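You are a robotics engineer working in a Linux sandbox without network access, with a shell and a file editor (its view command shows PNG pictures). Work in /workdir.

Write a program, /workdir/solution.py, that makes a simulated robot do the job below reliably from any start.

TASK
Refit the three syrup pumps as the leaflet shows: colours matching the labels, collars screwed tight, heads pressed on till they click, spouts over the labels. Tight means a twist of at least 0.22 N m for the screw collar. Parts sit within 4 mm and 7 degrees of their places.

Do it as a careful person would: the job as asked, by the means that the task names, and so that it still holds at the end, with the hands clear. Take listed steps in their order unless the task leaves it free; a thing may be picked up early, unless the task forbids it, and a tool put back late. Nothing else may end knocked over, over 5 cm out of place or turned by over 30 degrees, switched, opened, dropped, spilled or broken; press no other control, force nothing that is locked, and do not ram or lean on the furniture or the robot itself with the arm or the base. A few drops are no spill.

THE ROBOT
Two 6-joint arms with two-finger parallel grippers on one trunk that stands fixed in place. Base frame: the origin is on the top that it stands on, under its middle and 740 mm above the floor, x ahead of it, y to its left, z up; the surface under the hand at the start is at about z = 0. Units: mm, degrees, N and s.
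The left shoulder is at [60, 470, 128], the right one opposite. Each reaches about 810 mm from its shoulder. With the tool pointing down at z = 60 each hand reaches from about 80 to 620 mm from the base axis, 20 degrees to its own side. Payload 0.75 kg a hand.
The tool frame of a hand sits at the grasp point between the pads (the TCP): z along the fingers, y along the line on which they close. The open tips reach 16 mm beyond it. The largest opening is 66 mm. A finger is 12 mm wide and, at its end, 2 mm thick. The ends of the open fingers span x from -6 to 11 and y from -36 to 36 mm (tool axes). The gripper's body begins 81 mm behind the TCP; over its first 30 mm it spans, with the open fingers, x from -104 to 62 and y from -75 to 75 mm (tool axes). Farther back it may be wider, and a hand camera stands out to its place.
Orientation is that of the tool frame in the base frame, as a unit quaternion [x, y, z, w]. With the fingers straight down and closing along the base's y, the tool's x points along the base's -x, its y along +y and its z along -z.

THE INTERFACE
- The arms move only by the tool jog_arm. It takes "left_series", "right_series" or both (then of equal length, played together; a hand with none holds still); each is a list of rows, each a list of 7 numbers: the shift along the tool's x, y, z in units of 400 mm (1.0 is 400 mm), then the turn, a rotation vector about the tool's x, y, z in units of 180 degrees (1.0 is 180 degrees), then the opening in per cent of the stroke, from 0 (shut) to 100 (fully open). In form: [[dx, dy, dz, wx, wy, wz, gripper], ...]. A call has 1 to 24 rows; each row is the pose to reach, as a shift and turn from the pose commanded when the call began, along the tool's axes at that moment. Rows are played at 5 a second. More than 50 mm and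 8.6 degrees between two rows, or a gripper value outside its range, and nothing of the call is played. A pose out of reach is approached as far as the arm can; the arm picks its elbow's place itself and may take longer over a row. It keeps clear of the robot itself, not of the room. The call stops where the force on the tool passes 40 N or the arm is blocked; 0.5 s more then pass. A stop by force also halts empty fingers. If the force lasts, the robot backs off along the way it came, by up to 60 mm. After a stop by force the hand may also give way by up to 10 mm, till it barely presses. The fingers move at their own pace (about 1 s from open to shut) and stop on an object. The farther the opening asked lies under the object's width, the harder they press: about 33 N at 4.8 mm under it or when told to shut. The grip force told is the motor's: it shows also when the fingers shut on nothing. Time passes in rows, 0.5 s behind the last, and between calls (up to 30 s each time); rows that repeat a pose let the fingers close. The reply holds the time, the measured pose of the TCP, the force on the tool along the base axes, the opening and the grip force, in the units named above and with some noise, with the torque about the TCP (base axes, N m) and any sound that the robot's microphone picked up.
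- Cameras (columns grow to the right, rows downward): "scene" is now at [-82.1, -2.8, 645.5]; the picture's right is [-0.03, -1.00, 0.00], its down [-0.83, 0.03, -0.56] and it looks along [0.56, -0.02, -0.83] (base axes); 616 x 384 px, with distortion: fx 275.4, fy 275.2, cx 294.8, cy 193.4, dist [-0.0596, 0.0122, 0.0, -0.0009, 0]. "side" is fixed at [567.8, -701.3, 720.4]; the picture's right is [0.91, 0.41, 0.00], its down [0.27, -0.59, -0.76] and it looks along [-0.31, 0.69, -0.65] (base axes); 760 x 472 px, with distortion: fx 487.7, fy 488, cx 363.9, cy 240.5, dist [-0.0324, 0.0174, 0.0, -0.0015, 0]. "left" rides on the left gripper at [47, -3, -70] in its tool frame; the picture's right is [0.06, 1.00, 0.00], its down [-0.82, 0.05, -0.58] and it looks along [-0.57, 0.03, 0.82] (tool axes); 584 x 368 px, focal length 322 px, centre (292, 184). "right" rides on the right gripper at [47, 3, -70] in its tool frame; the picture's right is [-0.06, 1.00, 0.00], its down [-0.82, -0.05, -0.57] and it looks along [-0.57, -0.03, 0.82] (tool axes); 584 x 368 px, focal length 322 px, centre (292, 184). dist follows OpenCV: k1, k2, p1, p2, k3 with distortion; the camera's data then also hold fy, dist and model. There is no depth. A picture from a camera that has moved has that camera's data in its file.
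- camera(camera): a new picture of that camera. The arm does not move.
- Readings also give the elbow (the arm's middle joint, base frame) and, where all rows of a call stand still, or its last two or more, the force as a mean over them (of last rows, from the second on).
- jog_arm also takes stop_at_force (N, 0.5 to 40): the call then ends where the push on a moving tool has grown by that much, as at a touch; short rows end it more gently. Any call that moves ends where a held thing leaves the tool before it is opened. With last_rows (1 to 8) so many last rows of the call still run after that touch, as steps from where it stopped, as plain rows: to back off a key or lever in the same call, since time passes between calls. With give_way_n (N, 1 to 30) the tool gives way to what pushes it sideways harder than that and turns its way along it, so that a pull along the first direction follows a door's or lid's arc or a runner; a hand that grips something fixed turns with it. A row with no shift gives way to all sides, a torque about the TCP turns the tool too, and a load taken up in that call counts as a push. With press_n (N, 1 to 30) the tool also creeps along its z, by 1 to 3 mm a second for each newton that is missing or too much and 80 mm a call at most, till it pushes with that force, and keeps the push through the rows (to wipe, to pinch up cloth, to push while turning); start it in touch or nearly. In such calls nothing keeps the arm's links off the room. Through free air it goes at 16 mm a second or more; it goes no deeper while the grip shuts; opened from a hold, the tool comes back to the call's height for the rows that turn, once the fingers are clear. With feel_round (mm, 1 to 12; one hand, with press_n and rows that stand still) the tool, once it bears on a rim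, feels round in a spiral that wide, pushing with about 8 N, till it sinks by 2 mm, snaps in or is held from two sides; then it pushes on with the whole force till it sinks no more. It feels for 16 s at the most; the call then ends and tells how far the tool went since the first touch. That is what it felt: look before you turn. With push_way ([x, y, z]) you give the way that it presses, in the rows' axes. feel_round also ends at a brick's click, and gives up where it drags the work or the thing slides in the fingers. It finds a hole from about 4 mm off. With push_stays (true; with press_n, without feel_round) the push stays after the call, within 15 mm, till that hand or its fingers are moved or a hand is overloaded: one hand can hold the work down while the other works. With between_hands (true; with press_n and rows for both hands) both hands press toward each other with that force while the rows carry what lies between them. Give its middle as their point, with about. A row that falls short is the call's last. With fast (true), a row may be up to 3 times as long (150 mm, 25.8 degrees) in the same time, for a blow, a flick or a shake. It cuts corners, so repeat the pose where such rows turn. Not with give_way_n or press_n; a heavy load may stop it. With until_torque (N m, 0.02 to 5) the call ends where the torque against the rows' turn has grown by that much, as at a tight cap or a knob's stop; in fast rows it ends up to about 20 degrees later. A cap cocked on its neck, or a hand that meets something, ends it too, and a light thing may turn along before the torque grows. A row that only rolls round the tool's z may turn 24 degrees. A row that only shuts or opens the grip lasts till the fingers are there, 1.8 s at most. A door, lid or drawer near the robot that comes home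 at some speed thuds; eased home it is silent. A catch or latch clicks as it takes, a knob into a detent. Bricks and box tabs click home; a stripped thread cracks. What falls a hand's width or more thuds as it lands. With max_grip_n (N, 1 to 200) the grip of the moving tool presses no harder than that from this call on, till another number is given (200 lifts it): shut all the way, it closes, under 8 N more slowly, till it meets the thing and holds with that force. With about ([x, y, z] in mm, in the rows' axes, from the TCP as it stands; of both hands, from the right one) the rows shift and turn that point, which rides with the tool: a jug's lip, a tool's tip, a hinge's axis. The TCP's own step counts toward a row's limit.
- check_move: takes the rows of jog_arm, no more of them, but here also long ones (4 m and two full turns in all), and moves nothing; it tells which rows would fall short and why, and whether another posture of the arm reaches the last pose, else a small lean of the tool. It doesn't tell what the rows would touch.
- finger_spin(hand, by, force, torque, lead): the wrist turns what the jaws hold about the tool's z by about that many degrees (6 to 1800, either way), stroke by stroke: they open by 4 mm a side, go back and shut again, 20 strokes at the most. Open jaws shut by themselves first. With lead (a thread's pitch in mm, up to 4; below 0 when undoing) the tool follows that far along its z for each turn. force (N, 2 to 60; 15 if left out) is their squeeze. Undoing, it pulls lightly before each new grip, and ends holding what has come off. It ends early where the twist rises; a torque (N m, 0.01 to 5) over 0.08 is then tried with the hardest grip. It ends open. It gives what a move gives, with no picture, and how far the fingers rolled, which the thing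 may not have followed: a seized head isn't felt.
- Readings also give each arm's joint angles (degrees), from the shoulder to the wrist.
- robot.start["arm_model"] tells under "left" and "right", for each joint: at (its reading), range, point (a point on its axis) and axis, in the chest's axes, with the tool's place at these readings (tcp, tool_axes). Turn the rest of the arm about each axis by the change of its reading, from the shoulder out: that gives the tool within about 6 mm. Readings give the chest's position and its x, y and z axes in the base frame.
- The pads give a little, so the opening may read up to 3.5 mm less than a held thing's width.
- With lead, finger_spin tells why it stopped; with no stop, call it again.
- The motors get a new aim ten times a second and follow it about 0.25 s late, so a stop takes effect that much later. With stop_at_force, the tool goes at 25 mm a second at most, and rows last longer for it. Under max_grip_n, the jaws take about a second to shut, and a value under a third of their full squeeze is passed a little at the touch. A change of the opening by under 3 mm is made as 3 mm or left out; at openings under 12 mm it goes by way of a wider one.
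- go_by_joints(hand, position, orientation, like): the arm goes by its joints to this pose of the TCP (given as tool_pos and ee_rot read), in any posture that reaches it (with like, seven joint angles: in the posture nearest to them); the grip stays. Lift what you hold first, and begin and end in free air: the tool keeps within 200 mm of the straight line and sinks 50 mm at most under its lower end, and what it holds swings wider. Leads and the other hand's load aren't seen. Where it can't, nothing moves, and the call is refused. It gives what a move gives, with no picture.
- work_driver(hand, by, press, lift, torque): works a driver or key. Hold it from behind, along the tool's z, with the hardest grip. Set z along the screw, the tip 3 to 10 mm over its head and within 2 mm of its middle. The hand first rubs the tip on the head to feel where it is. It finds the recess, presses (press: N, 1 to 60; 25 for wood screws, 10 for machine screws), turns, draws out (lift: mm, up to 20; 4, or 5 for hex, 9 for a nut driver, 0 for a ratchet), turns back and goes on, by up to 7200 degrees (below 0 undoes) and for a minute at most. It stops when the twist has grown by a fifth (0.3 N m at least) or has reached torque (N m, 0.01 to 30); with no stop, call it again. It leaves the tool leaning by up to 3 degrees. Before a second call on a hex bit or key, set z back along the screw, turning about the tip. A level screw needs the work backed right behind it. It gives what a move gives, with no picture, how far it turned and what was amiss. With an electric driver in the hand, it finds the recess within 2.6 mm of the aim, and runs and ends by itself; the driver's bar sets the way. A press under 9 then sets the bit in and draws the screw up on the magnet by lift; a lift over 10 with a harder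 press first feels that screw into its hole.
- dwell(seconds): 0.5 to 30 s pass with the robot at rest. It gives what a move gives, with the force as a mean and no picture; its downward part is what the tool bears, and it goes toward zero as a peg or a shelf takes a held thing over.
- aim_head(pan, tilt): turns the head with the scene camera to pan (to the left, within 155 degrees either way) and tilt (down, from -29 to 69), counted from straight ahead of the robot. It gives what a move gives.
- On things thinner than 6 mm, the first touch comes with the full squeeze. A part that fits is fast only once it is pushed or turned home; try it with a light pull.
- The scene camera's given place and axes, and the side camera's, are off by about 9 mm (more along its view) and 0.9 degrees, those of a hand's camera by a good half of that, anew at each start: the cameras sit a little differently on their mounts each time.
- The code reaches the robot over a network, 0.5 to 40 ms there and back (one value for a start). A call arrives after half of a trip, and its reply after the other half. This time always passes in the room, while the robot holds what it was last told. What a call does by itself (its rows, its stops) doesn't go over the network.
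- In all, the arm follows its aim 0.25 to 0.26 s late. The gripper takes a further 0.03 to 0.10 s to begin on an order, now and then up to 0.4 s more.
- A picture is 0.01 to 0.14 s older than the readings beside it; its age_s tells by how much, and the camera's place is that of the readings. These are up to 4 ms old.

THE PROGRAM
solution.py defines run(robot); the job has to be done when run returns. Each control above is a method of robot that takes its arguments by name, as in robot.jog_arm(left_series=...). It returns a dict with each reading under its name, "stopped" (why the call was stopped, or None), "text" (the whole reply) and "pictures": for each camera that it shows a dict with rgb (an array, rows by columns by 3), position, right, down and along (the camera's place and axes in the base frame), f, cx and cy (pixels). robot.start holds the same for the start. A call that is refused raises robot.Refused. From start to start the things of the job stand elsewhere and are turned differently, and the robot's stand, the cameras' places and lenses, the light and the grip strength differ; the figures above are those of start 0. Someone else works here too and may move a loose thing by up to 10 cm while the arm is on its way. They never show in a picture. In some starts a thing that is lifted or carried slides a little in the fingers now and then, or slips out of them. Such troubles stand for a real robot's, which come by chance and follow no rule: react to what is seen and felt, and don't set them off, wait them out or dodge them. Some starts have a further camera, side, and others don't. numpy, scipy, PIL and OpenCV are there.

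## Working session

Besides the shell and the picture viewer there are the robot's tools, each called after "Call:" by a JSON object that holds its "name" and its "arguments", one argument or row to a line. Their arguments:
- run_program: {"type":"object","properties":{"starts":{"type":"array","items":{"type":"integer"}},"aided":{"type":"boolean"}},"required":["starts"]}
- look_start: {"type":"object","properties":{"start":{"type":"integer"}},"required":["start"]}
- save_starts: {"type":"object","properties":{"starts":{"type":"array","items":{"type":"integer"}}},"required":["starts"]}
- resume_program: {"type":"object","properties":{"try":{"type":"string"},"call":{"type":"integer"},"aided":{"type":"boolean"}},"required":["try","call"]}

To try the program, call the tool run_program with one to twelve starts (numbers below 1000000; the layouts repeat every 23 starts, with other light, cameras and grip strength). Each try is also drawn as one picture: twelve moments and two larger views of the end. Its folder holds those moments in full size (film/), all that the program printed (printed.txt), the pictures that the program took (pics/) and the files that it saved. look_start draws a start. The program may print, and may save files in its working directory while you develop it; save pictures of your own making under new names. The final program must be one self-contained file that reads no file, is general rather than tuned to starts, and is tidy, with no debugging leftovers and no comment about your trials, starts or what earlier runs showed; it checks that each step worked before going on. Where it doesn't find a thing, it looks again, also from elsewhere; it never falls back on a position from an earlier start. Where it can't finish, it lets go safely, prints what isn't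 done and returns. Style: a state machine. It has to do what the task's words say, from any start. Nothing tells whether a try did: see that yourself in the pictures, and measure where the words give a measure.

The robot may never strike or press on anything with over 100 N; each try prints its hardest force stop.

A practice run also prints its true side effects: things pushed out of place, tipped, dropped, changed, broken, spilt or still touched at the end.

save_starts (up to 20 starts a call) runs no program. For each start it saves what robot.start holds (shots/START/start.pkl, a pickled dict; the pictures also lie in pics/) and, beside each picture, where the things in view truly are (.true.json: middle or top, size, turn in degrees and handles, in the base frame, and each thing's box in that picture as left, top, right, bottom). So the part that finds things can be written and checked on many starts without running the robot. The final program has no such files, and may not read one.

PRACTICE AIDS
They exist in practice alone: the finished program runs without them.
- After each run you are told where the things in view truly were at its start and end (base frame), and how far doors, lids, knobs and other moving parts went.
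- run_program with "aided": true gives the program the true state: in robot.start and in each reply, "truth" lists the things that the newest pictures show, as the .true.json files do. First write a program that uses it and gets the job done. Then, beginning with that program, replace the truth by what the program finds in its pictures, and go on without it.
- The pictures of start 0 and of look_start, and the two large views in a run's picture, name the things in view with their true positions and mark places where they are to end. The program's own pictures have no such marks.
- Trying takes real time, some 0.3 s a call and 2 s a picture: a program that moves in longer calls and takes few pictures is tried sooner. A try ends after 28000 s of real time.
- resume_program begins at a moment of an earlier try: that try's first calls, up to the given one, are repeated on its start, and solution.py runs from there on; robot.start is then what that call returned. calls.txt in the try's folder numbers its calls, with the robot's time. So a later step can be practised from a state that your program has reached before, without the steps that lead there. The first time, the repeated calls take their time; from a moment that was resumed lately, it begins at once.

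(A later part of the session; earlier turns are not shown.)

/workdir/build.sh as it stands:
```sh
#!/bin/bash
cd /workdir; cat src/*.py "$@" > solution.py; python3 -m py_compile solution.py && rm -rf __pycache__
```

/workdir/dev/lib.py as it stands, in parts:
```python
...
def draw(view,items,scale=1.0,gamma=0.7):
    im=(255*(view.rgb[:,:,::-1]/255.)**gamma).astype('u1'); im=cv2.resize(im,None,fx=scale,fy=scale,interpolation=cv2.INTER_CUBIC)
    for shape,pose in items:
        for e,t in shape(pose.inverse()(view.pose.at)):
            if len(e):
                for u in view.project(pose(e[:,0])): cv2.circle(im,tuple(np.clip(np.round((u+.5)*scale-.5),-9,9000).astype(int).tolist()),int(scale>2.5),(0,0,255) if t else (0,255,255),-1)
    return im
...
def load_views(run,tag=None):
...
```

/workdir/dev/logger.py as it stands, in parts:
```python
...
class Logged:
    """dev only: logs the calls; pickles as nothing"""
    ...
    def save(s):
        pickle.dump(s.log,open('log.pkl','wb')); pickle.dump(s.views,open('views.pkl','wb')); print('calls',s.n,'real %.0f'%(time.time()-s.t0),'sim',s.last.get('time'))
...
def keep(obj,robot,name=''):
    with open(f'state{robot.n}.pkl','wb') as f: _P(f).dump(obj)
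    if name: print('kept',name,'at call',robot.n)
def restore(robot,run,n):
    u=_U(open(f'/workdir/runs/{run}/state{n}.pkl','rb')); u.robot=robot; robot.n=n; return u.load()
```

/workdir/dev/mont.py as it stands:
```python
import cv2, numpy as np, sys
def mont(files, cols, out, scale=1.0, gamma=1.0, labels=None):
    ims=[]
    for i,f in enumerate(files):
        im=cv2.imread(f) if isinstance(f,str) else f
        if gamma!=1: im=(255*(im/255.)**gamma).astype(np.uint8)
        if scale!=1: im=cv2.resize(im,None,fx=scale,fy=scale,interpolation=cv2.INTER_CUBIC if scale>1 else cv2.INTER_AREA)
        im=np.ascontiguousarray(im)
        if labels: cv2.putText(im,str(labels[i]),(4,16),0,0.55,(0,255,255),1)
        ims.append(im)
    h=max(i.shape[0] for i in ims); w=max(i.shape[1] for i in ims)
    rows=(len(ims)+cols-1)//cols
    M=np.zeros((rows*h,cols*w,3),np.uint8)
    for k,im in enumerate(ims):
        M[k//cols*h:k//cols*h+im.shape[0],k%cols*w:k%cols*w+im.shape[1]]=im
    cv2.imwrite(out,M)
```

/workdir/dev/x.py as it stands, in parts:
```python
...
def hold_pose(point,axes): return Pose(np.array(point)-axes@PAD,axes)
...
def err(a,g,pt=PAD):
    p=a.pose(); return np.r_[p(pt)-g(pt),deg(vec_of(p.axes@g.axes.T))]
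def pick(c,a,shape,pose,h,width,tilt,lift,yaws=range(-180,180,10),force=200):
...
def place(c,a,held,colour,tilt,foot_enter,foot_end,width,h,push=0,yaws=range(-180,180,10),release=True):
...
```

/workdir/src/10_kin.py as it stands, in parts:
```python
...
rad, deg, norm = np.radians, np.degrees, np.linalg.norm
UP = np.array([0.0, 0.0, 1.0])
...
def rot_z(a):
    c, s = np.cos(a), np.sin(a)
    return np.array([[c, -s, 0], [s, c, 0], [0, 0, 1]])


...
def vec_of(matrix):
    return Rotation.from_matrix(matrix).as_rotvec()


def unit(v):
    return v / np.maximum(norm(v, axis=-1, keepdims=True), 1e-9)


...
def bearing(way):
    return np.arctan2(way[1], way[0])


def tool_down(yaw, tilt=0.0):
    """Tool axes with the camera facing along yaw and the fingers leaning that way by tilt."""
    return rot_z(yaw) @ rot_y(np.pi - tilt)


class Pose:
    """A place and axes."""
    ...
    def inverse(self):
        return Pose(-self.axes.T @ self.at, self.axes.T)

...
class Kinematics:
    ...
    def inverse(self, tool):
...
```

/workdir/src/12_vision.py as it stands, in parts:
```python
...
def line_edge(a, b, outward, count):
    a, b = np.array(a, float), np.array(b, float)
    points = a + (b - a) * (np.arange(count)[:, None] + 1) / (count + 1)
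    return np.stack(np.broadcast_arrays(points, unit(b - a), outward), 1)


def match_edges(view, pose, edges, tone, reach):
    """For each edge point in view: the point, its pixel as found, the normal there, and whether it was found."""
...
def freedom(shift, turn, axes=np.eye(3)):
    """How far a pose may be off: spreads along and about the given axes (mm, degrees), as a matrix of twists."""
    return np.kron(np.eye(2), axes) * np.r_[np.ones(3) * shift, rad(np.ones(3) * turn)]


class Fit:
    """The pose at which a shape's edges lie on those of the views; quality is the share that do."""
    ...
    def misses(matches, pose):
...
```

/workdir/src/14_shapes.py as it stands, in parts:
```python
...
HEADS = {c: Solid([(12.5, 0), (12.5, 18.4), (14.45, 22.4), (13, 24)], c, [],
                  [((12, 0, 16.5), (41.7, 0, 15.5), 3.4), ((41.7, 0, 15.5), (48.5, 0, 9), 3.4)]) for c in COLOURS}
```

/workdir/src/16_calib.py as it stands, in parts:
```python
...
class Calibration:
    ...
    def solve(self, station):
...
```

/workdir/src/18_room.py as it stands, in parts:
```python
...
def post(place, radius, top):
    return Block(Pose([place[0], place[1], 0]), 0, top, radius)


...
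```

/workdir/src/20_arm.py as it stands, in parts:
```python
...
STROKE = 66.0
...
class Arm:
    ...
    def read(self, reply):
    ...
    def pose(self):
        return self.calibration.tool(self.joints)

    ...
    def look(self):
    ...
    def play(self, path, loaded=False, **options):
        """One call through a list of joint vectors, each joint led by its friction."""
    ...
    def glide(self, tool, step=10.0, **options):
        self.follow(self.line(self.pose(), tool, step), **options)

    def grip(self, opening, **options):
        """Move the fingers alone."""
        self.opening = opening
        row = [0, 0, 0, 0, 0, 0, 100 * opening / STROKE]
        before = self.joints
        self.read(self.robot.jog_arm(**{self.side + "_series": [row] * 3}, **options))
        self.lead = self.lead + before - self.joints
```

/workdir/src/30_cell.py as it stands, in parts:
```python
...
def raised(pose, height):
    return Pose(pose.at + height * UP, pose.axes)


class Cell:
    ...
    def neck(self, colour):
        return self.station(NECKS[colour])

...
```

Call:
{"name": "resume_program", "arguments": {
  "try": "012_start0",
  "call": 232
}}

```text
start 0: the program ran to its end; ended at 404 s after 68 calls; force stops 0; side effects: none; picture: runs/015_start0/film.png
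truly, at the start (base frame, mm): pump barrel middle [393.0, 357.0, 66.0], turned -59.0 degrees; pump spring middle [133.0, 227.0, 33.0], turned -97.0 degrees; orange plunger middle [66.0, 175.0, 31.0], turned -97.0 degrees; pump barrel middle [424.0, 305.0, 66.0], turned -59.0 degrees; pump spring middle [126.0, 167.0, 33.0], turned -97.0 degrees; green plunger middle [59.0, 115.0, 31.0], turned -97.0 degrees; pump barrel middle [454.0, 253.0, 66.0], turned -59.0 degrees; pump spring middle [119.0, 108.0, 33.0], turned -97.0 degrees; pink plunger middle [73.0, 234.0, 31.0], turned -97.0 degrees; screw collar middle [218.0, -183.0, 18.0], turned 90.0 degrees; orange pump head middle [386.0, -273.0, 12.0], turned -115.0 degrees; screw collar middle [187.0, -302.0, 18.0], turned 107.0 degrees; green pump head middle [351.0, -123.0, 12.0], turned -85.0 degrees; screw collar middle [199.0, -422.0, 18.0], turned 125.0 degrees; pink pump head middle [287.0, -328.0, 12.0], turned -61.0 degrees; drying stand middle [424.0, 305.0, 50.0], turned -59.0 degrees
truly, at the end (base frame, mm): pump barrel middle [236.0, 92.0, 84.0], turned -95.0 degrees; orange plunger middle [236.0, 91.0, 154.0], turned -66.0 degrees; pump barrel middle [237.0, 2.0, 84.0], turned -107.0 degrees; green plunger middle [237.0, 2.0, 154.0], turned -66.0 degrees; pump barrel middle [238.0, -87.0, 84.0], turned -123.0 degrees; pink plunger middle [238.0, -87.0, 154.0], turned 18.0 degrees; screw collar middle [218.0, -183.0, 18.0], turned 90.0 degrees; orange pump head middle [386.0, -273.0, 12.0], turned -115.0 degrees; screw collar middle [238.0, -87.0, 124.0], turned -42.0 degrees; green pump head middle [351.0, -123.0, 12.0], turned -85.0 degrees; screw collar middle [199.0, -422.0, 18.0], turned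 125.0 degrees; pink pump head middle [287.0, -328.0, 12.0], turned -61.0 degrees; syrup station middle [237.0, 3.0, 59.0], turned -89.0 degrees; peg board middle [96.0, 173.0, 13.0], turned -97.0 degrees; drying stand middle [423.0, 304.0, 50.0], turned -60.0 degrees; leaflet middle [620.0, -43.0, 133.0], turned -90.0 degrees
): the torque grew by the amount asked; the commanded pose is now the measured one
kept snug at call 272
creep 2 tcp [  0.64  -1.02 140.85] j6 -60.3 [-0.1  1.4 -0.1] [0.06, 0.01, 0.19] 28.3 372.8 
creep 4 tcp [  0.88  -1.2  140.85] j6 -58.5 [ 0.8  1.2 -0.2] [0.0, 0.02, 0.32] 28.3 373.9 
creep 6 tcp [  0.97  -1.44 140.88] j6 -56.5 [ 0.7 -0.5  0. ] [0.07, 0.1, 0.34] 28.6 375.1 
creep 8 tcp [  0.93  -1.6  140.82] j6 -54.4 [ 0.5 -1.1  0. ] [0.01, 0.09, 0.4] 28.6 376.2 
creep 10 tcp [  1.07  -2.01 140.82] j6 -52.4 [ 0.1 -1.9 -0.3] [-0.02, 0.06, 0.37] 28.6 377.4 
creep 12 tcp [  1.34  -2.31 140.76] j6 -50.2 [-0.7 -2.5 -0.4] [0.14, -0.1, 0.38] 28.6 378.5 
creep 14 tcp [  1.46  -2.67 140.78] j6 -48.5 [ 0.  -2.6  2. ] [-0.04, 0.05, 0.4] 28.8 379.6 
creep 16 tcp [  1.6   -3.25 140.86] j6 -46.2 [-1.  -3.3  1.8] [-0.02, 0.03, 0.36] 28.8 380.8 
creep 18 tcp [  1.68  -3.78 140.84] j6 -44.0 [-1.8 -4.4  1.1] [-0.04, -0.02, 0.08] 28.6 381.9 
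creep 20 tcp [  1.46  -4.42 140.93] j6 -41.9 [-1.4 -4.7  0.5] [-0.03, -0.15, 0.11] 28.3 383.2 
creep 22 tcp [  1.4   -4.92 140.88] j6 -40.2 [-1.6 -5.   3.6] [-0.09, 0.06, 0.2] 27.9 384.3 
creep 24 tcp [  1.47  -5.37 140.88] j6 -38.3 [-1.5 -5.1  5. ] [-0.13, 0.1, 0.22] 27.7 385.5 
creep 26 tcp [  1.31  -5.82 140.86] j6 -36.5 [-1.7 -6.5  2.4] [-0.06, -0.04, 0.28] 27.7 386.6 
creep 28 tcp [  1.56  -6.54 140.84] j6 -34.4 [-1.  -5.6  2.6] [-0.07, -0.05, 0.27] 27.5 387.8 
creep 30 tcp [  1.54  -7.02 140.83] j6 -32.4 [-1.5 -5.9  3.2] [-0.06, -0.06, 0.36] 27.5 388.9 
creep 32 tcp [  1.31  -7.23 140.85] j6 -30.7 [-1.9 -7.   4.1] [-0.11, -0.03, 0.42] 27.5 390.1 
creep 34 tcp [  0.88  -9.01 140.46] j6 -27.9 [-3.  -9.   4.1] [-0.2, 0.23, 0.16] 26.0 391.2 
creep 36 tcp [  0.6  -10.58 140.37] j6 -25.8 [ -5.2 -14.8   5.4] [-0.08, 0.06, 0.08] 23.9 392.4 
creep 38 tcp [  0.33 -10.97 140.36] j6 -23.8 [ -4.8 -13.9   5.2] [-0.11, 0.05, 0.08] 23.3 393.5 
creep 40 tcp [  0.07 -11.34 140.6 ] j6 -22.1 [ -5.1 -14.1   6.5] [-0.13, 0.05, 0.14] 23.1 394.7 
creep 42 tcp [ -0.32 -11.81 140.61] j6 -20.1 [ -5.3 -16.1   4.5] [-0.09, 0.06, 0.24] 22.7 395.8 
creep 44 tcp [ -0.3  -12.58 140.62] j6 -18.1 [ -4.6 -14.    6. ] [-0.21, 0.1, 0.13] 21.2 397.0 
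creep 46 tcp [ -0.08 -13.85 140.78] j6 -15.2 [ -6.7 -16.9   6.6] [-0.18, -0.05, -0.17] 13.7 398.1 
creep 48 tcp [ -0.2  -13.95 140.75] j6 -13.9 [ -6.5 -17.7   6.1] [-0.15, -0.03, 0.04] 13.0 399.2 
creep 50 tcp [ -0.41 -14.12 140.77] j6 -12.4 [ -5.8 -18.    5. ] [-0.13, 0.01, 0.19] 12.8 400.4 
calls 300 real 121 sim 404.3
```

```bash
cd /workdir && cut -c1-240 runs/015_start0/printed.txt | head -60
```

```text
  yaw 50 cost 0.0
  found 0.62 0.78 [ 188.65 -302.58   -0.66]
  near 0.74 [ 188.66 -302.54   -0.54]
  at grasp [ 0.61  1.36 -0.14  0.29 -0.23 -0.16] [ 0.3  0.  -0.3]
  gripped [ 0.92  0.54 -0.97 -0.07 -0.33 -0.3 ] [1.  0.6 3.9] 29.2 32.8
  lifted [-0.51  0.76  1.67  0.34 -0.24  0.15] [ 0.3  0.8 -1.7] 29.2
  place yaw 70 cost 0.0
  hover [-1.25  0.31 -7.04 -0.82  0.5   0.3 ]
  mouth [ 0.49  0.79  0.16 -0.25  0.12 -0.14]
  in [ 1.28  0.24 -0.88  0.05  0.   -0.28] [ 0.1 -0.2  0. ] None
set [  0.65  -1.63 120.68  -0.39   0.07  -0.21] [-1.1 -1.3 -0.8] stopped in row 3 (right hand): the force on the tool changed by as much as was asked; the commanded pose now lies on the row's line, as far along as the tool got
turn 164 tcp [  1.1   -0.83 150.64] j6 160.2 [-0.6 -2.3  2.1] [-0.02, 0.03, 0.04] 29.2 308.4 
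open tcp [  1.87   0.61 150.76] j6 160.4 [-0.1 -0.2  0.7] [0.0, -0.03, 0.03] 40.1 309.8 
back tcp [  1.93   0.75 150.44] j6 -164.2 [-0.6 -1.7 -0.2] [0.03, 0.03, -0.03] 40.1 313.6 
shut tcp [  1.84   0.82 150.45] j6 -164.3 [ 0.  -0.1  1.7] [0.0, 0.07, -0.01] 28.8 314.9 
turn 328 tcp [ -0.71  -2.64 148.96] j6 -0.2 [-3.  -7.   1.7] [0.0, 0.24, 0.07] 28.6 320.9 
turn 493 tcp [  0.9    1.62 147.62] j6 164.9 [ 0.4 -1.   1.8] [-0.03, 0.2, 0.02] 28.6 326.0 
open tcp [  0.9    1.62 147.54] j6 165.1 [-0.3  0.8  1.2] [0.01, 0.0, 0.07] 40.5 327.4 
back tcp [  1.52   0.75 147.04] j6 -164.0 [-1.2 -1.  -0.5] [0.02, -0.01, -0.01] 40.5 331.2 
shut tcp [  1.46   0.55 147.14] j6 -164.3 [-0.5 -0.5 -0.1] [0.01, 0.02, 0.01] 28.6 332.5 
turn 657 tcp [ -0.47  -2.1  145.82] j6 -0.1 [-1.8 -4.9  2.8] [-0.11, 0.22, 0.07] 28.3 338.5 
turn 822 tcp [  0.54   1.1  144.64] j6 164.5 [-0.8 -1.3  1.1] [0.0, 0.05, 0.06] 28.3 343.6 
open tcp [  0.55   1.04 144.72] j6 164.6 [-0.7 -0.5 -0.7] [0.04, -0.01, 0.02] 40.3 345.0 
back tcp [  2.51   1.87 144.45] j6 -163.7 [0.1 0.5 0.6] [0.0, 0.04, -0.01] 40.3 348.8 
shut tcp [  2.29   1.54 144.34] j6 -164.2 [0.2 2.4 0.9] [-0.02, -0.03, -0.05] 28.3 350.1 
turn 986 tcp [ -0.97  -3.24 143.07] j6 0.2 [-1.8 -5.3  4. ] [-0.12, 0.17, 0.06] 28.3 356.4 
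turn 1151 tcp [  0.83   2.06 142.04] j6 165.0 [-0.1  0.7  0.4] [0.12, 0.08, 0.07] 28.3 361.6 
open tcp [  0.8    1.8  141.96] j6 165.2 [-0.3  0.8  1. ] [0.03, 0.0, 0.03] 40.3 362.9 
back tcp [  1.23   1.15 141.63] j6 -164.4 [-0.1  0.9  0.3] [0.01, 0.03, -0.03] 40.3 366.8 
shut tcp [  1.47   0.69 141.63] j6 -164.4 [-1.2 -0.4  0. ] [-0.04, -0.02, 0.02] 28.3 368.1 
turn 1255 tcp [  0.63  -0.95 140.86] j6 -60.4 [-0.9  1.3  2.3] [-0.02, -0.05, -0.29] 28.6 371.6 stopped in row 15 (right hand): the torque grew by the amount asked; the commanded pose is now the measured one
kept snug at call 272
creep 2 tcp [  0.64  -1.02 140.85] j6 -60.3 [-0.1  1.4 -0.1] [0.06, 0.01, 0.19] 28.3 372.8 
creep 4 tcp [  0.88  -1.2  140.85] j6 -58.5 [ 0.8  1.2 -0.2] [0.0, 0.02, 0.32] 28.3 373.9 
creep 6 tcp [  0.97  -1.44 140.88] j6 -56.5 [ 0.7 -0.5  0. ] [0.07, 0.1, 0.34] 28.6 375.1 
creep 8 tcp [  0.93  -1.6  140.82] j6 -54.4 [ 0.5 -1.1  0. ] [0.01, 0.09, 0.4] 28.6 376.2 
creep 10 tcp [  1.07  -2.01 140.82] j6 -52.4 [ 0.1 -1.9 -0.3] [-0.02, 0.06, 0.37] 28.6 377.4 
creep 12 tcp [  1.34  -2.31 140.76] j6 -50.2 [-0.7 -2.5 -0.4] [0.14, -0.1, 0.38] 28.6 378.5 
creep 14 tcp [  1.46  -2.67 140.78] j6 -48.5 [ 0.  -2.6  2. ] [-0.04, 0.05, 0.4] 28.8 379.6 
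creep 16 tcp [  1.6   -3.25 140.86] j6 -46.2 [-1.  -3.3  1.8] [-0.02, 0.03, 0.36] 28.8 380.8 
creep 18 tcp [  1.68  -3.78 140.84] j6 -44.0 [-1.8 -4.4  1.1] [-0.04, -0.02, 0.08] 28.6 381.9 
creep 20 tcp [  1.46  -4.42 140.93] j6 -41.9 [-1.4 -4.7  0.5] [-0.03, -0.15, 0.11] 28.3 383.2 
creep 22 tcp [  1.4   -4.92 140.88] j6 -40.2 [-1.6 -5.   3.6] [-0.09, 0.06, 0.2] 27.9 384.3 
creep 24 tcp [  1.47  -5.37 140.88] j6 -38.3 [-1.5 -5.1  5. ] [-0.13, 0.1, 0.22] 27.7 385.5 
creep 26 tcp [  1.31  -5.82 140.86] j6 -36.5 [-1.7 -6.5  2.4] [-0.06, -0.04, 0.28] 27.7 386.6 
creep 28 tcp [  1.56  -6.54 140.84] j6 -34.4 [-1.  -5.6  2.6] [-0.07, -0.05, 0.27] 27.5 387.8 
creep 30 tcp [  1.54  -7.02 140.83] j6 -32.4 [-1.5 -5.9  3.2] [-0.06, -0.06, 0.36] 27.5 388.9 
creep 32 tcp [  1.31  -7.23 140.85] j6 -30.7 [-1.9 -7.   4.1] [-0.11, -0.03, 0.42] 27.5 390.1 
creep 34 tcp [  0.88  -9.01 140.46] j6 -27.9 [-3.  -9.   4.1] [-0.2, 0.23, 0.16] 26.0 391.2 
creep 36 tcp [  0.6  -10.58 140.37] j6 -25.8 [ -5.2 -14.8   5.4] [-0.08, 0.06, 0.08] 23.9 392.4 
creep 38 tcp [  0.33 -10.97 140.36] j6 -23.8 [ -4.8 -13.9   5.2] [-0.11, 0.05, 0.08] 23.3 393.5 
creep 40 tcp [  0.07 -11.34 140.6 ] j6 -22.1 [ -5.1 -14.1   6.5] [-0.13, 0.05, 0.14] 23.1 394.7 
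creep 42 tcp [ -0.32 -11.81 140.61] j6 -20.1 [ -5.3 -16.1   4.5] [-0.09, 0.06, 0.24] 22.7 395.8 
creep 44 tcp [ -0.3  -12.58 140.62] j6 -18.1 [ -4.6 -14.    6. ] [-0.21, 0.1, 0.13] 21.2 397.0 
creep 46 tcp [ -0.08 -13.85 140.78] j6 -15.2 [ -6.7 -16.9   6.6] [-0.18, -0.05, -0.17] 13.7 398.1 
creep 48 tcp [ -0.2  -13.95 140.75] j6 -13.9 [ -6.5 -17.7   6.1] [-0.15, -0.03, 0.04] 13.0 399.2 
creep 50 tcp [ -0.41 -14.12 140.77] j6 -12.4 [ -5.8 -18.    5. ] [-0.13, 0.01, 0.19] 12.8 400.4 
calls 300 real 121 sim 404.3
```

```bash
cd /workdir
cat > dev/t8.py <<'E'
def brief(r): return ' | '.join(l for l in r['text'].split('\n') if not any(l.startswith(w) for w in('left_','right_','chest','head pan','time','right joints allow','left joints allow')))
def roll(a,by,step=8.0,sink=0.0,**o):
    n=int(np.ceil(abs(by)/step)); rows=[[0,0,sink*(k+1)/n/400,0,0,by*(k+1)/n/180,100*a.opening/STROKE] for k in range(n)]
    a.read(a.robot.jog_arm(**{a.side+'_series':rows+rows[-1:]*min(2,24-n)},**o)); return a.reply
def run(robot):
    global PAD
    robot=Logged(robot)
    try:
        c=restore(robot,'015_start0',272); L,R=c.arms; a=R; col='pink'; PAD=np.array([0.8,0,10.])
        N=c.neck(col); J=lambda:deg(a.joints[5]*a.kin.signs[5])
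        def rep(t): print(t,'tcp',a.pose()(PAD*[0,0,1])-N,'j6 %.1f'%J(),a.force,a.reply['right_torque'],a.gap,a.reply['time'],brief(a.reply))
        a.lead=np.zeros(6); a.grip(58); g=hold_pose(N+118*UP,tool_down(bearing(-a.pose().axes[:,0]))); a.glide(g,4); rep('low'); a.look('low'); a.grip(0); rep('shut'); a.look('shut')
        for k in range(16):
            roll(a,1.5); rep('creep %.1f'%(1.5*k+1.5))
        a.grip(58); a.lead=np.zeros(6); a.glide(raised(g,85)); a.look('after'); c.blocks[col]=post(N,21,180)
        keep(c,robot,'collar')
        PAD=np.array([3.2,0,11.]); P=Pose([287+18*np.cos(rad(29)),-328+18*np.sin(rad(29)),0],rot_z(rad(-151)))
        held,g=pick(c,R,HEADS[col],P,19,29,0,30,yaws=(29,))
        print('held',held.at,deg(vec_of(held.axes)))
        yaw=deg(bearing(c.station.axes[:,0]))+29-deg(bearing(-(g*held).axes[:,0]))
        g=place(c,R,held,col,0,180,178,29,19,release=False,yaws=(yaw,)); g0=raised(g,-178)
        for z in range(174,120,-3):
            a.play([a.solve(raised(g0,z))]*3,loaded=True); print(' z',z,err(a,g0,held.at),a.force,a.gap,brief(a.reply))
            if z%4==0: a.look('press')
            if a.force[2]>33 or 'click' in a.reply['text']: break
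        for z in range(z+5,180,5):
            a.play([a.solve(raised(g0,z))]*3,loaded=True); print(' up',z,err(a,g0,held.at),a.force,a.gap,brief(a.reply))
            if a.force[2]<-4: break
        a.grip(50); a.lead=np.zeros(6); a.glide(raised(g,50)); a.look('after')
    except Exception: traceback.print_exc()
    finally: robot.save()
E
./build.sh dev/logger.py dev/x.py dev/t8.py
```

```text
(no output)
```

Call:
{"name": "resume_program", "arguments": {
  "try": "015_start0",
  "call": 272
}}

```text
start 0: the program ran to its end; ended at 444 s after 68 calls; force stops 0; side effects: none; picture: runs/016_start0/film.png
truly, at the start (base frame, mm): pump barrel middle [393.0, 357.0, 66.0], turned -59.0 degrees; pump spring middle [133.0, 227.0, 33.0], turned -97.0 degrees; orange plunger middle [66.0, 175.0, 31.0], turned -97.0 degrees; pump barrel middle [424.0, 305.0, 66.0], turned -59.0 degrees; pump spring middle [126.0, 167.0, 33.0], turned -97.0 degrees; green plunger middle [59.0, 115.0, 31.0], turned -97.0 degrees; pump barrel middle [454.0, 253.0, 66.0], turned -59.0 degrees; pump spring middle [119.0, 108.0, 33.0], turned -97.0 degrees; pink plunger middle [73.0, 234.0, 31.0], turned -97.0 degrees; screw collar middle [218.0, -183.0, 18.0], turned 90.0 degrees; orange pump head middle [386.0, -273.0, 12.0], turned -115.0 degrees; screw collar middle [187.0, -302.0, 18.0], turned 107.0 degrees; green pump head middle [351.0, -123.0, 12.0], turned -85.0 degrees; screw collar middle [199.0, -422.0, 18.0], turned 125.0 degrees; pink pump head middle [287.0, -328.0, 12.0], turned -61.0 degrees; drying stand middle [424.0, 305.0, 50.0], turned -59.0 degrees
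truly, at the end (base frame, mm): pump barrel middle [236.0, 90.0, 84.0], turned -97.0 degrees; orange plunger middle [236.0, 89.0, 154.0], turned -67.0 degrees; pump barrel middle [235.0, -1.0, 84.0], turned -107.0 degrees; green plunger middle [235.0, 0.0, 154.0], turned -67.0 degrees; pump barrel middle [235.0, -89.0, 84.0], turned -124.0 degrees; pink plunger middle [235.0, -90.0, 154.0], turned 17.0 degrees; screw collar middle [218.0, -183.0, 18.0], turned 90.0 degrees; orange pump head middle [386.0, -273.0, 12.0], turned -115.0 degrees; screw collar middle [235.0, -90.0, 124.0], turned -46.0 degrees; green pump head middle [351.0, -123.0, 12.0], turned -85.0 degrees; screw collar middle [199.0, -422.0, 18.0], turned 125.0 degrees; pink pump head middle [217.0, -90.0, 182.0], turned -87.0 degrees; syrup station middle [235.0, 0.0, 59.0], turned -90.0 degrees; drying stand middle [423.0, 304.0, 50.0], turned -60.0 degrees; peg board middle [96.0, 173.0, 13.0], turned -97.0 degrees; leaflet middle [620.0, -43.0, 133.0], turned -90.0 degrees
15.93] j6 -42.0 [ 1.7 -1.5  7. ] [-0.1, 0.14, 0.58] 40.5 392.9 
creep 22.5 tcp [  1.07  -2.48 115.81] j6 -40.5 [ 2.1 -1.3  6.4] [-0.13, 0.18, 0.55] 40.5 394.1 
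creep 24.0 tcp [  1.1   -3.06 115.78] j6 -39.0 [ 0.3 -3.7  6.9] [0.04, 0.01, 0.6] 40.5 395.2 
kept collar at call 296
  yaw 29 cost 0.4
  found 0.83 0.76 [ 303.63 -318.65    0.95]
  near 0.78 [ 303.69 -318.67    0.93]
  at grasp [ 0.09 -1.19 -0.32 -0.14 -0.02 -0.19] [0.1 0.3 0.9]
  gripped [-0.59 -1.63 -1.85 -0.27  0.36 -0.34] [-0.4 -0.3  4.9] 27.3 33.0
  lifted [-0.27 -0.48  0.82 -0.08  0.04 -0.06] [ 0.   0.3 -1.5] 27.3
held [ 1.76  1.16 28.13] [179.94  -1.39   0.7 ]
  place yaw -0.48992269207892747 cost 0.5
  hover [ 1.32  0.82 -2.36 -0.01  0.25  0.02]
  mouth [ 0.45 -0.07 -0.38 -0.26  0.13 -0.02]
  in [-0.07  0.28  1.63  0.28 -0.25  0.04] [1.8 2.4 1. ] None
 z 174 [ -0.26   1.12 177.53   0.49  -0.23  -0.05] [-0.1  0.4  5.3] 27.3 
 z 171 [  0.11   1.54 175.31   0.76  -0.37   0.03] [ 1.2  0.4 10.7] 27.3 
 z 168 [  0.07   1.15 174.91   1.04  -0.46  -0.  ] [ 0.1  1.6 11.4] 27.3 
 z 165 [  0.42   1.43 174.34   1.4   -0.64   0.08] [ 0.8 -0.2 14.3] 27.3 
 z 162 [  0.53   1.98 170.48   1.26  -0.48   0.04] [-1.1 -1.3 10.6] 27.3 heard: snap
 z 159 [  0.94   2.   169.72   1.37  -0.51  -0.02] [-0.5 -1.4 15.7] 27.3 
 z 156 [  0.87   1.78 169.71   1.72  -0.67  -0.32] [-0.1 -2.4 16.5] 27.3 
 z 153 [  1.3    3.23 169.28   2.23  -0.89  -0.2 ] [-0.2 -1.2 19.3] 27.3 
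 z 150 [  1.52   3.9  168.94   2.61  -1.06  -0.19] [-1.  -1.8 23. ] 27.3 
 z 147 [  1.73   4.68 168.23   3.1   -1.32  -0.15] [-0.4 -1.  24. ] 27.3 
 z 144 [  1.89   5.4  166.22   3.43  -1.47  -0.14] [-0.2 -0.1 25.7] 26.9 
 z 141 [  1.47   2.38 156.86   2.25  -1.03   0.2 ] [-0.4 -1.2 17.8] 24.1 
 z 138 [  1.74   2.68 155.2    2.34  -1.08   0.19] [ 0.6 -1.7 20.1] 23.9 
 z 135 [  1.75   2.82 152.43   2.41  -1.11   0.19] [ 1.  -1.1 20.1] 23.7 
 z 132 [  1.78   3.19 151.19   2.55  -1.15  -0.3 ] [-0.8 -2.1 21.7] 23.7 
 z 129 [  1.98   3.59 150.71   2.66  -1.22   0.2 ] [ 0.1 -3.2 22.8] 23.7 
 z 126 [  1.85   2.95 137.83   1.6   -0.73   0.19] [ 0.2 -1.1 13.9] 20.4 
 z 123 [  1.97   3.67 136.17   1.79  -0.81   0.21] [ 0.3 -0.6 16.3] 19.7 
 up 128 [  1.43   2.43 136.34   1.53  -0.7    0.2 ] [ 1.1  0.7 12.5] 19.7 
 up 133 [  0.76   1.65 136.53   0.62  -0.29   0.06] [ 0.1 -1.2  3.5] 19.7 
 up 138 [ -0.05   0.38 137.56   0.17  -0.07   0.08] [-0.5 -2.3 -0.9] 19.7 
 up 143 [ -0.47  -1.45 138.73  -0.31   0.04  -0.21] [-0.5  1.7 -8.3] 19.5 
calls 340 real 68 sim 444.1
```

```bash
cd /workdir && cut -c1-200 runs/016_start0/printed.txt | head -40
```

```text
low tcp [  0.58  -0.89 117.03] j6 -61.8 [1.3 0.7 0.7] [-0.02, 0.03, -0.01] 58.6 375.1 
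shut tcp [  0.43  -0.94 116.65] j6 -61.9 [-1.4 -1.6  2.6] [0.32, -0.27, -0.05] 39.7 376.8 
creep 1.5 tcp [  0.43  -0.97 116.5 ] j6 -61.1 [ 1.  -1.3  7.2] [0.02, -0.15, 0.32] 39.7 378.0 
creep 3.0 tcp [  0.39  -0.87 116.48] j6 -59.9 [ 0.7 -0.6  6.9] [-0.1, -0.02, 0.37] 39.7 379.1 
creep 4.5 tcp [  0.29  -0.82 116.48] j6 -58.2 [ 2.4 -0.4  3.1] [0.0, 0.0, 0.38] 39.7 380.3 
creep 6.0 tcp [  0.24  -0.48 116.47] j6 -56.9 [1.8 0.9 5. ] [-0.03, 0.16, 0.44] 39.7 381.4 
creep 7.5 tcp [  0.15  -0.49 116.38] j6 -55.4 [ 2.  -1.5  3.6] [0.01, 0.14, 0.5] 39.7 382.6 
creep 9.0 tcp [  0.25  -0.37 116.28] j6 -54.1 [ 0.2 -1.7  4.8] [0.01, 0.1, 0.54] 39.7 383.7 
creep 10.5 tcp [  0.32  -0.47 116.28] j6 -52.8 [ 1.7 -1.7  5. ] [-0.09, 0.16, 0.6] 39.7 384.9 
creep 12.0 tcp [  0.51  -0.84 116.21] j6 -51.1 [ 1.3 -2.1  4.2] [-0.01, 0.19, 0.63] 39.9 386.0 
creep 13.5 tcp [  0.53  -0.79 116.22] j6 -50.1 [ 0.9 -1.4  8.2] [-0.14, -0.01, 0.63] 39.9 387.2 
creep 15.0 tcp [  0.5   -1.04 116.08] j6 -48.0 [ 1.5 -0.3  5.7] [-0.03, 0.17, 0.6] 40.1 388.3 
creep 16.5 tcp [  0.62  -1.15 116.06] j6 -47.2 [ 2.6 -1.7  5.9] [-0.05, -0.17, 0.64] 40.1 389.5 
creep 18.0 tcp [  0.99  -1.61 115.91] j6 -45.2 [ 2.1 -1.7  7.1] [-0.08, 0.15, 0.61] 40.3 390.6 
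creep 19.5 tcp [  1.    -1.77 115.81] j6 -43.8 [ 2.  -1.6  8.1] [-0.09, 0.14, 0.6] 40.3 391.8 
creep 21.0 tcp [  1.08  -2.02 115.93] j6 -42.0 [ 1.7 -1.5  7. ] [-0.1, 0.14, 0.58] 40.5 392.9 
creep 22.5 tcp [  1.07  -2.48 115.81] j6 -40.5 [ 2.1 -1.3  6.4] [-0.13, 0.18, 0.55] 40.5 394.1 
creep 24.0 tcp [  1.1   -3.06 115.78] j6 -39.0 [ 0.3 -3.7  6.9] [0.04, 0.01, 0.6] 40.5 395.2 
kept collar at call 296
  yaw 29 cost 0.4
  found 0.83 0.76 [ 303.63 -318.65    0.95]
  near 0.78 [ 303.69 -318.67    0.93]
  at grasp [ 0.09 -1.19 -0.32 -0.14 -0.02 -0.19] [0.1 0.3 0.9]
  gripped [-0.59 -1.63 -1.85 -0.27  0.36 -0.34] [-0.4 -0.3  4.9] 27.3 33.0
  lifted [-0.27 -0.48  0.82 -0.08  0.04 -0.06] [ 0.   0.3 -1.5] 27.3
held [ 1.76  1.16 28.13] [179.94  -1.39   0.7 ]
  place yaw -0.48992269207892747 cost 0.5
  hover [ 1.32  0.82 -2.36 -0.01  0.25  0.02]
  mouth [ 0.45 -0.07 -0.38 -0.26  0.13 -0.02]
  in [-0.07  0.28  1.63  0.28 -0.25  0.04] [1.8 2.4 1. ] None
 z 174 [ -0.26   1.12 177.53   0.49  -0.23  -0.05] [-0.1  0.4  5.3] 27.3 
 z 171 [  0.11   1.54 175.31   0.76  -0.37   0.03] [ 1.2  0.4 10.7] 27.3 
 z 168 [  0.07   1.15 174.91   1.04  -0.46  -0.  ] [ 0.1  1.6 11.4] 27.3 
 z 165 [  0.42   1.43 174.34   1.4   -0.64   0.08] [ 0.8 -0.2 14.3] 27.3 
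 z 162 [  0.53   1.98 170.48   1.26  -0.48   0.04] [-1.1 -1.3 10.6] 27.3 heard: snap
 z 159 [  0.94   2.   169.72   1.37  -0.51  -0.02] [-0.5 -1.4 15.7] 27.3 
 z 156 [  0.87   1.78 169.71   1.72  -0.67  -0.32] [-0.1 -2.4 16.5] 27.3 
 z 153 [  1.3    3.23 169.28   2.23  -0.89  -0.2 ] [-0.2 -1.2 19.3] 27.3 
 z 150 [  1.52   3.9  168.94   2.61  -1.06  -0.19] [-1.  -1.8 23. ] 27.3 
 z 147 [  1.73   4.68 168.23   3.1   -1.32  -0.15] [-0.4 -1.  24. ] 27.3 
```

```bash
cd /workdir
cd dev && cat > v1.py <<'E'
from lib import *
V=load_views('010_start0','stand')+load_views('010_start0','board')
print(len(V),[v.tag for v in V])
mont([draw(v,[]) for v in V[:12]],3,'m1.png')
E
python3 v1.py
```

```text
16 ['stand', 'stand', 'stand', 'stand', 'stand', 'stand', 'stand', 'stand', 'stand', 'stand', 'board', 'board', 'board', 'board', 'board', 'board']
```

View /workdir/dev/m1.png

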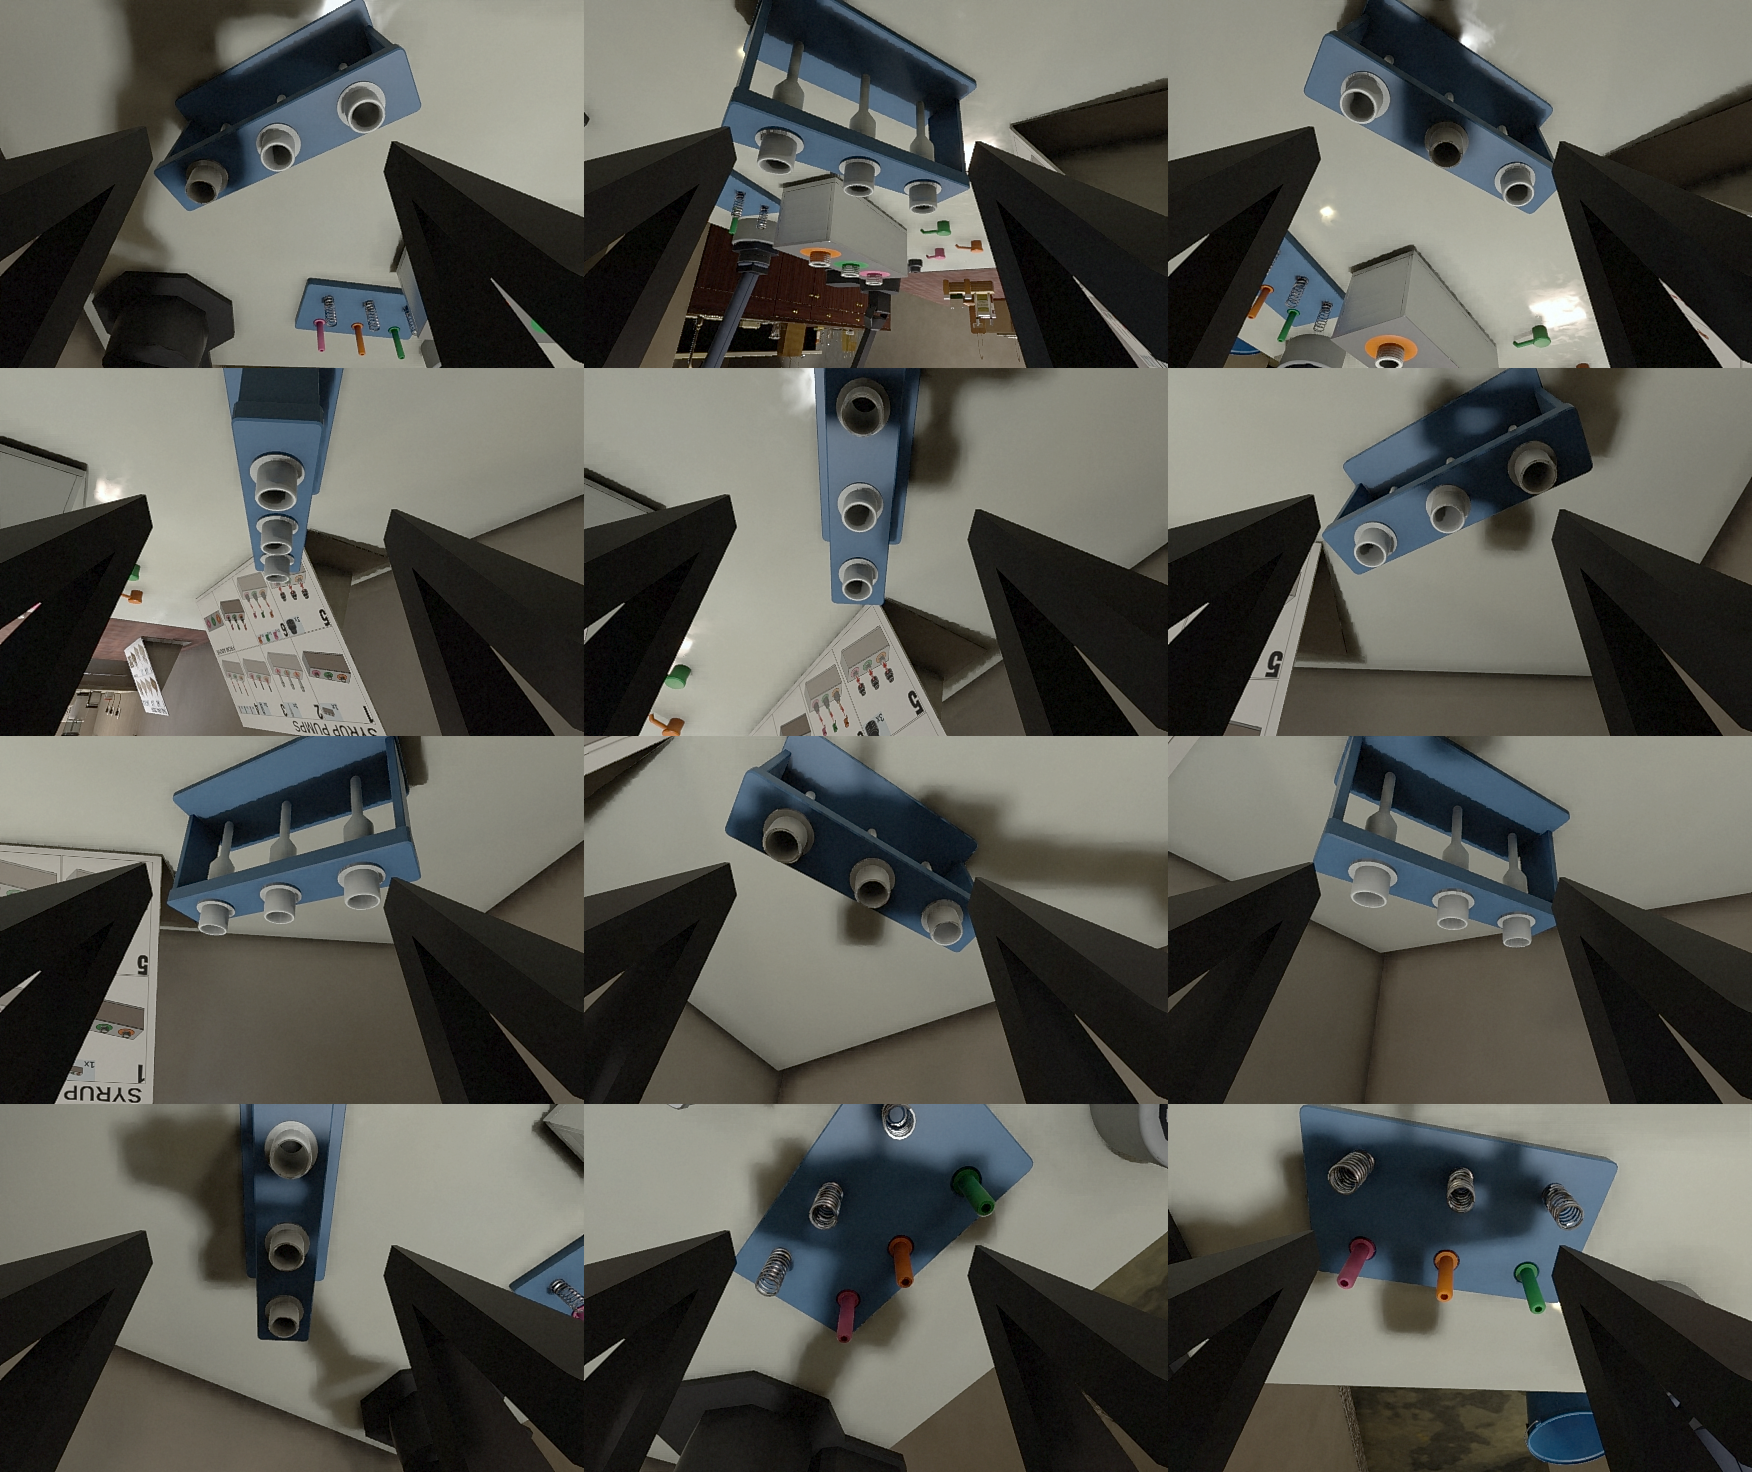

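```bash
cd /workdir && cat >> src/14_shapes.py <<'E'


class Boxes:
    """The outline of a blue holder made of boxes, each given by two opposite corners."""

    def __init__(self, *boxes):
        self.low, self.high = np.sort(np.array(boxes, float), 1).transpose(1, 0, 2)
        edges = []
        for low, high in zip(self.low, self.high):
            for axis, signs in itertools.product(range(3), itertools.product((-1, 1), repeat=2)):
                outward, along = np.insert(signs, axis, 0), np.eye(3)[axis] * (high - low) / 2
                middle = (low + high + outward * (high - low)) / 2
                edges.append(line_edge(middle - along, middle + along, unit(outward), int(norm(along) / 3)))
        self.edges = np.vstack(edges)

    def __call__(self, eye):
        edges = self.edges.copy()
        across = unit(np.cross(edges[:, 1], edges[:, 0] - eye))
        edges[:, 2] = across * np.sign(np.sum(across * edges[:, 2], 1, keepdims=True))
        rays = (edges[:, 0] + 0.5 * edges[:, 2] - eye)[:, None] + 1e-9
        crossings = np.sort([(self.low - eye) / rays, (self.high - eye) / rays], 0)
        return [(edges[(crossings[0].max(2) > crossings[1].min(2)).all(1)], "blue")]


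STAND = Boxes([(-95, -42.5, 0), (95, 42.5, 6)], [(-95, -22, 88), (95, 22, 100)],
              [(87, -20, 0), (93, 20, 90)], [(-87, -20, 0), (-93, 20, 90)])
BOARD = Boxes([(-88, -55, 0), (88, 55, 13)])
E
cd dev && cat > v2.py <<'E'
from lib import *
from scipy.optimize import minimize
VS=load_views('010_start0','stand'); VB=load_views('010_start0','board')
def st(p): return Boxes([(-p[0],-p[1],0),(p[0],p[1],p[2])],[(-p[3],-p[4],p[5]),(p[3],p[4],p[6])],[(p[7],-p[9],0),(p[8],p[9],90)],[(-p[7],-p[9],0),(-p[8],p[9],90)])
def bo(p): return Boxes([(-p[0],-p[1],0),(p[0],p[1],p[2])])
def score(V,shape,pose):
    M=[(v,*match_edges(v,pose,e,t,4)) for v in V for e,t in shape(pose.inverse()(v.pose.at))]
    m=Fit.misses(M,pose)[0]; return np.sum(np.exp(-m**2/1.5))/sum(len(x[1]) for x in M)
out=[]
for V,mk,p,P in((VS,st,np.array([95,42.5,6,95,22,88,100,87,93,20.]),Pose([423,305,0],rot_z(rad(-59)))),(VB,bo,np.array([88,55,13.]),Pose([95,171,0],rot_z(rad(-97))))):
    for it in range(3):
        f=Fit(V,mk(p),P,freedom((5,5,1),(0,0,3))); P=f.pose
        for k in range(len(p)):
            ds=np.array([-2,-1,-.5,0,.5,1,2]); s=[score(V,mk(p+d*np.eye(len(p))[k]),P) for d in ds]; p[k]+=ds[np.argmax(s)]
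        print(p,P.at,deg(vec_of(P.axes)),f.quality,score(V,mk(p),P))
    out+=[draw(v,[(mk(p),P)]) for v in V[:3]]
mont(out,3,'m1.png')
E
time python3 v2.py
```

```text
[ 95.   42.    6.   95.   21.5  88.5 100.   87.5  92.   20. ] [420.44 305.79  -0.28] [  0.     0.   -58.99] 0.6849427168576104 0.7003243470116608
[ 95.   42.    5.5  94.5  21.5  88.5 100.   87.5  92.   20. ] [420.35 305.71  -0.04] [  0.     0.   -58.96] 0.7786069651741293 0.7133490357718849
[ 95.   42.    5.5  94.5  21.5  88.5 100.   87.5  92.   20. ] [420.37 305.69   0.12] [  0.     0.   -58.95] 0.78369384359401 0.7120154444064217
[88. 55. 13.] [ 95.05 176.55  -0.38] [ -0.    -0.   -96.38] 0.6368932038834951 0.5712151176856728
[88. 55. 13.] [ 95.06 176.57  -0.4 ] [ -0.    -0.   -96.36] 0.6368932038834951 0.571695199602638
[88. 55. 13.] [ 95.06 176.57  -0.4 ] [ -0.    -0.   -96.36] 0.6271844660194175 0.5680340996511148
real	0m5.383s
user	0m5.252s
sys	0m0.167s
```

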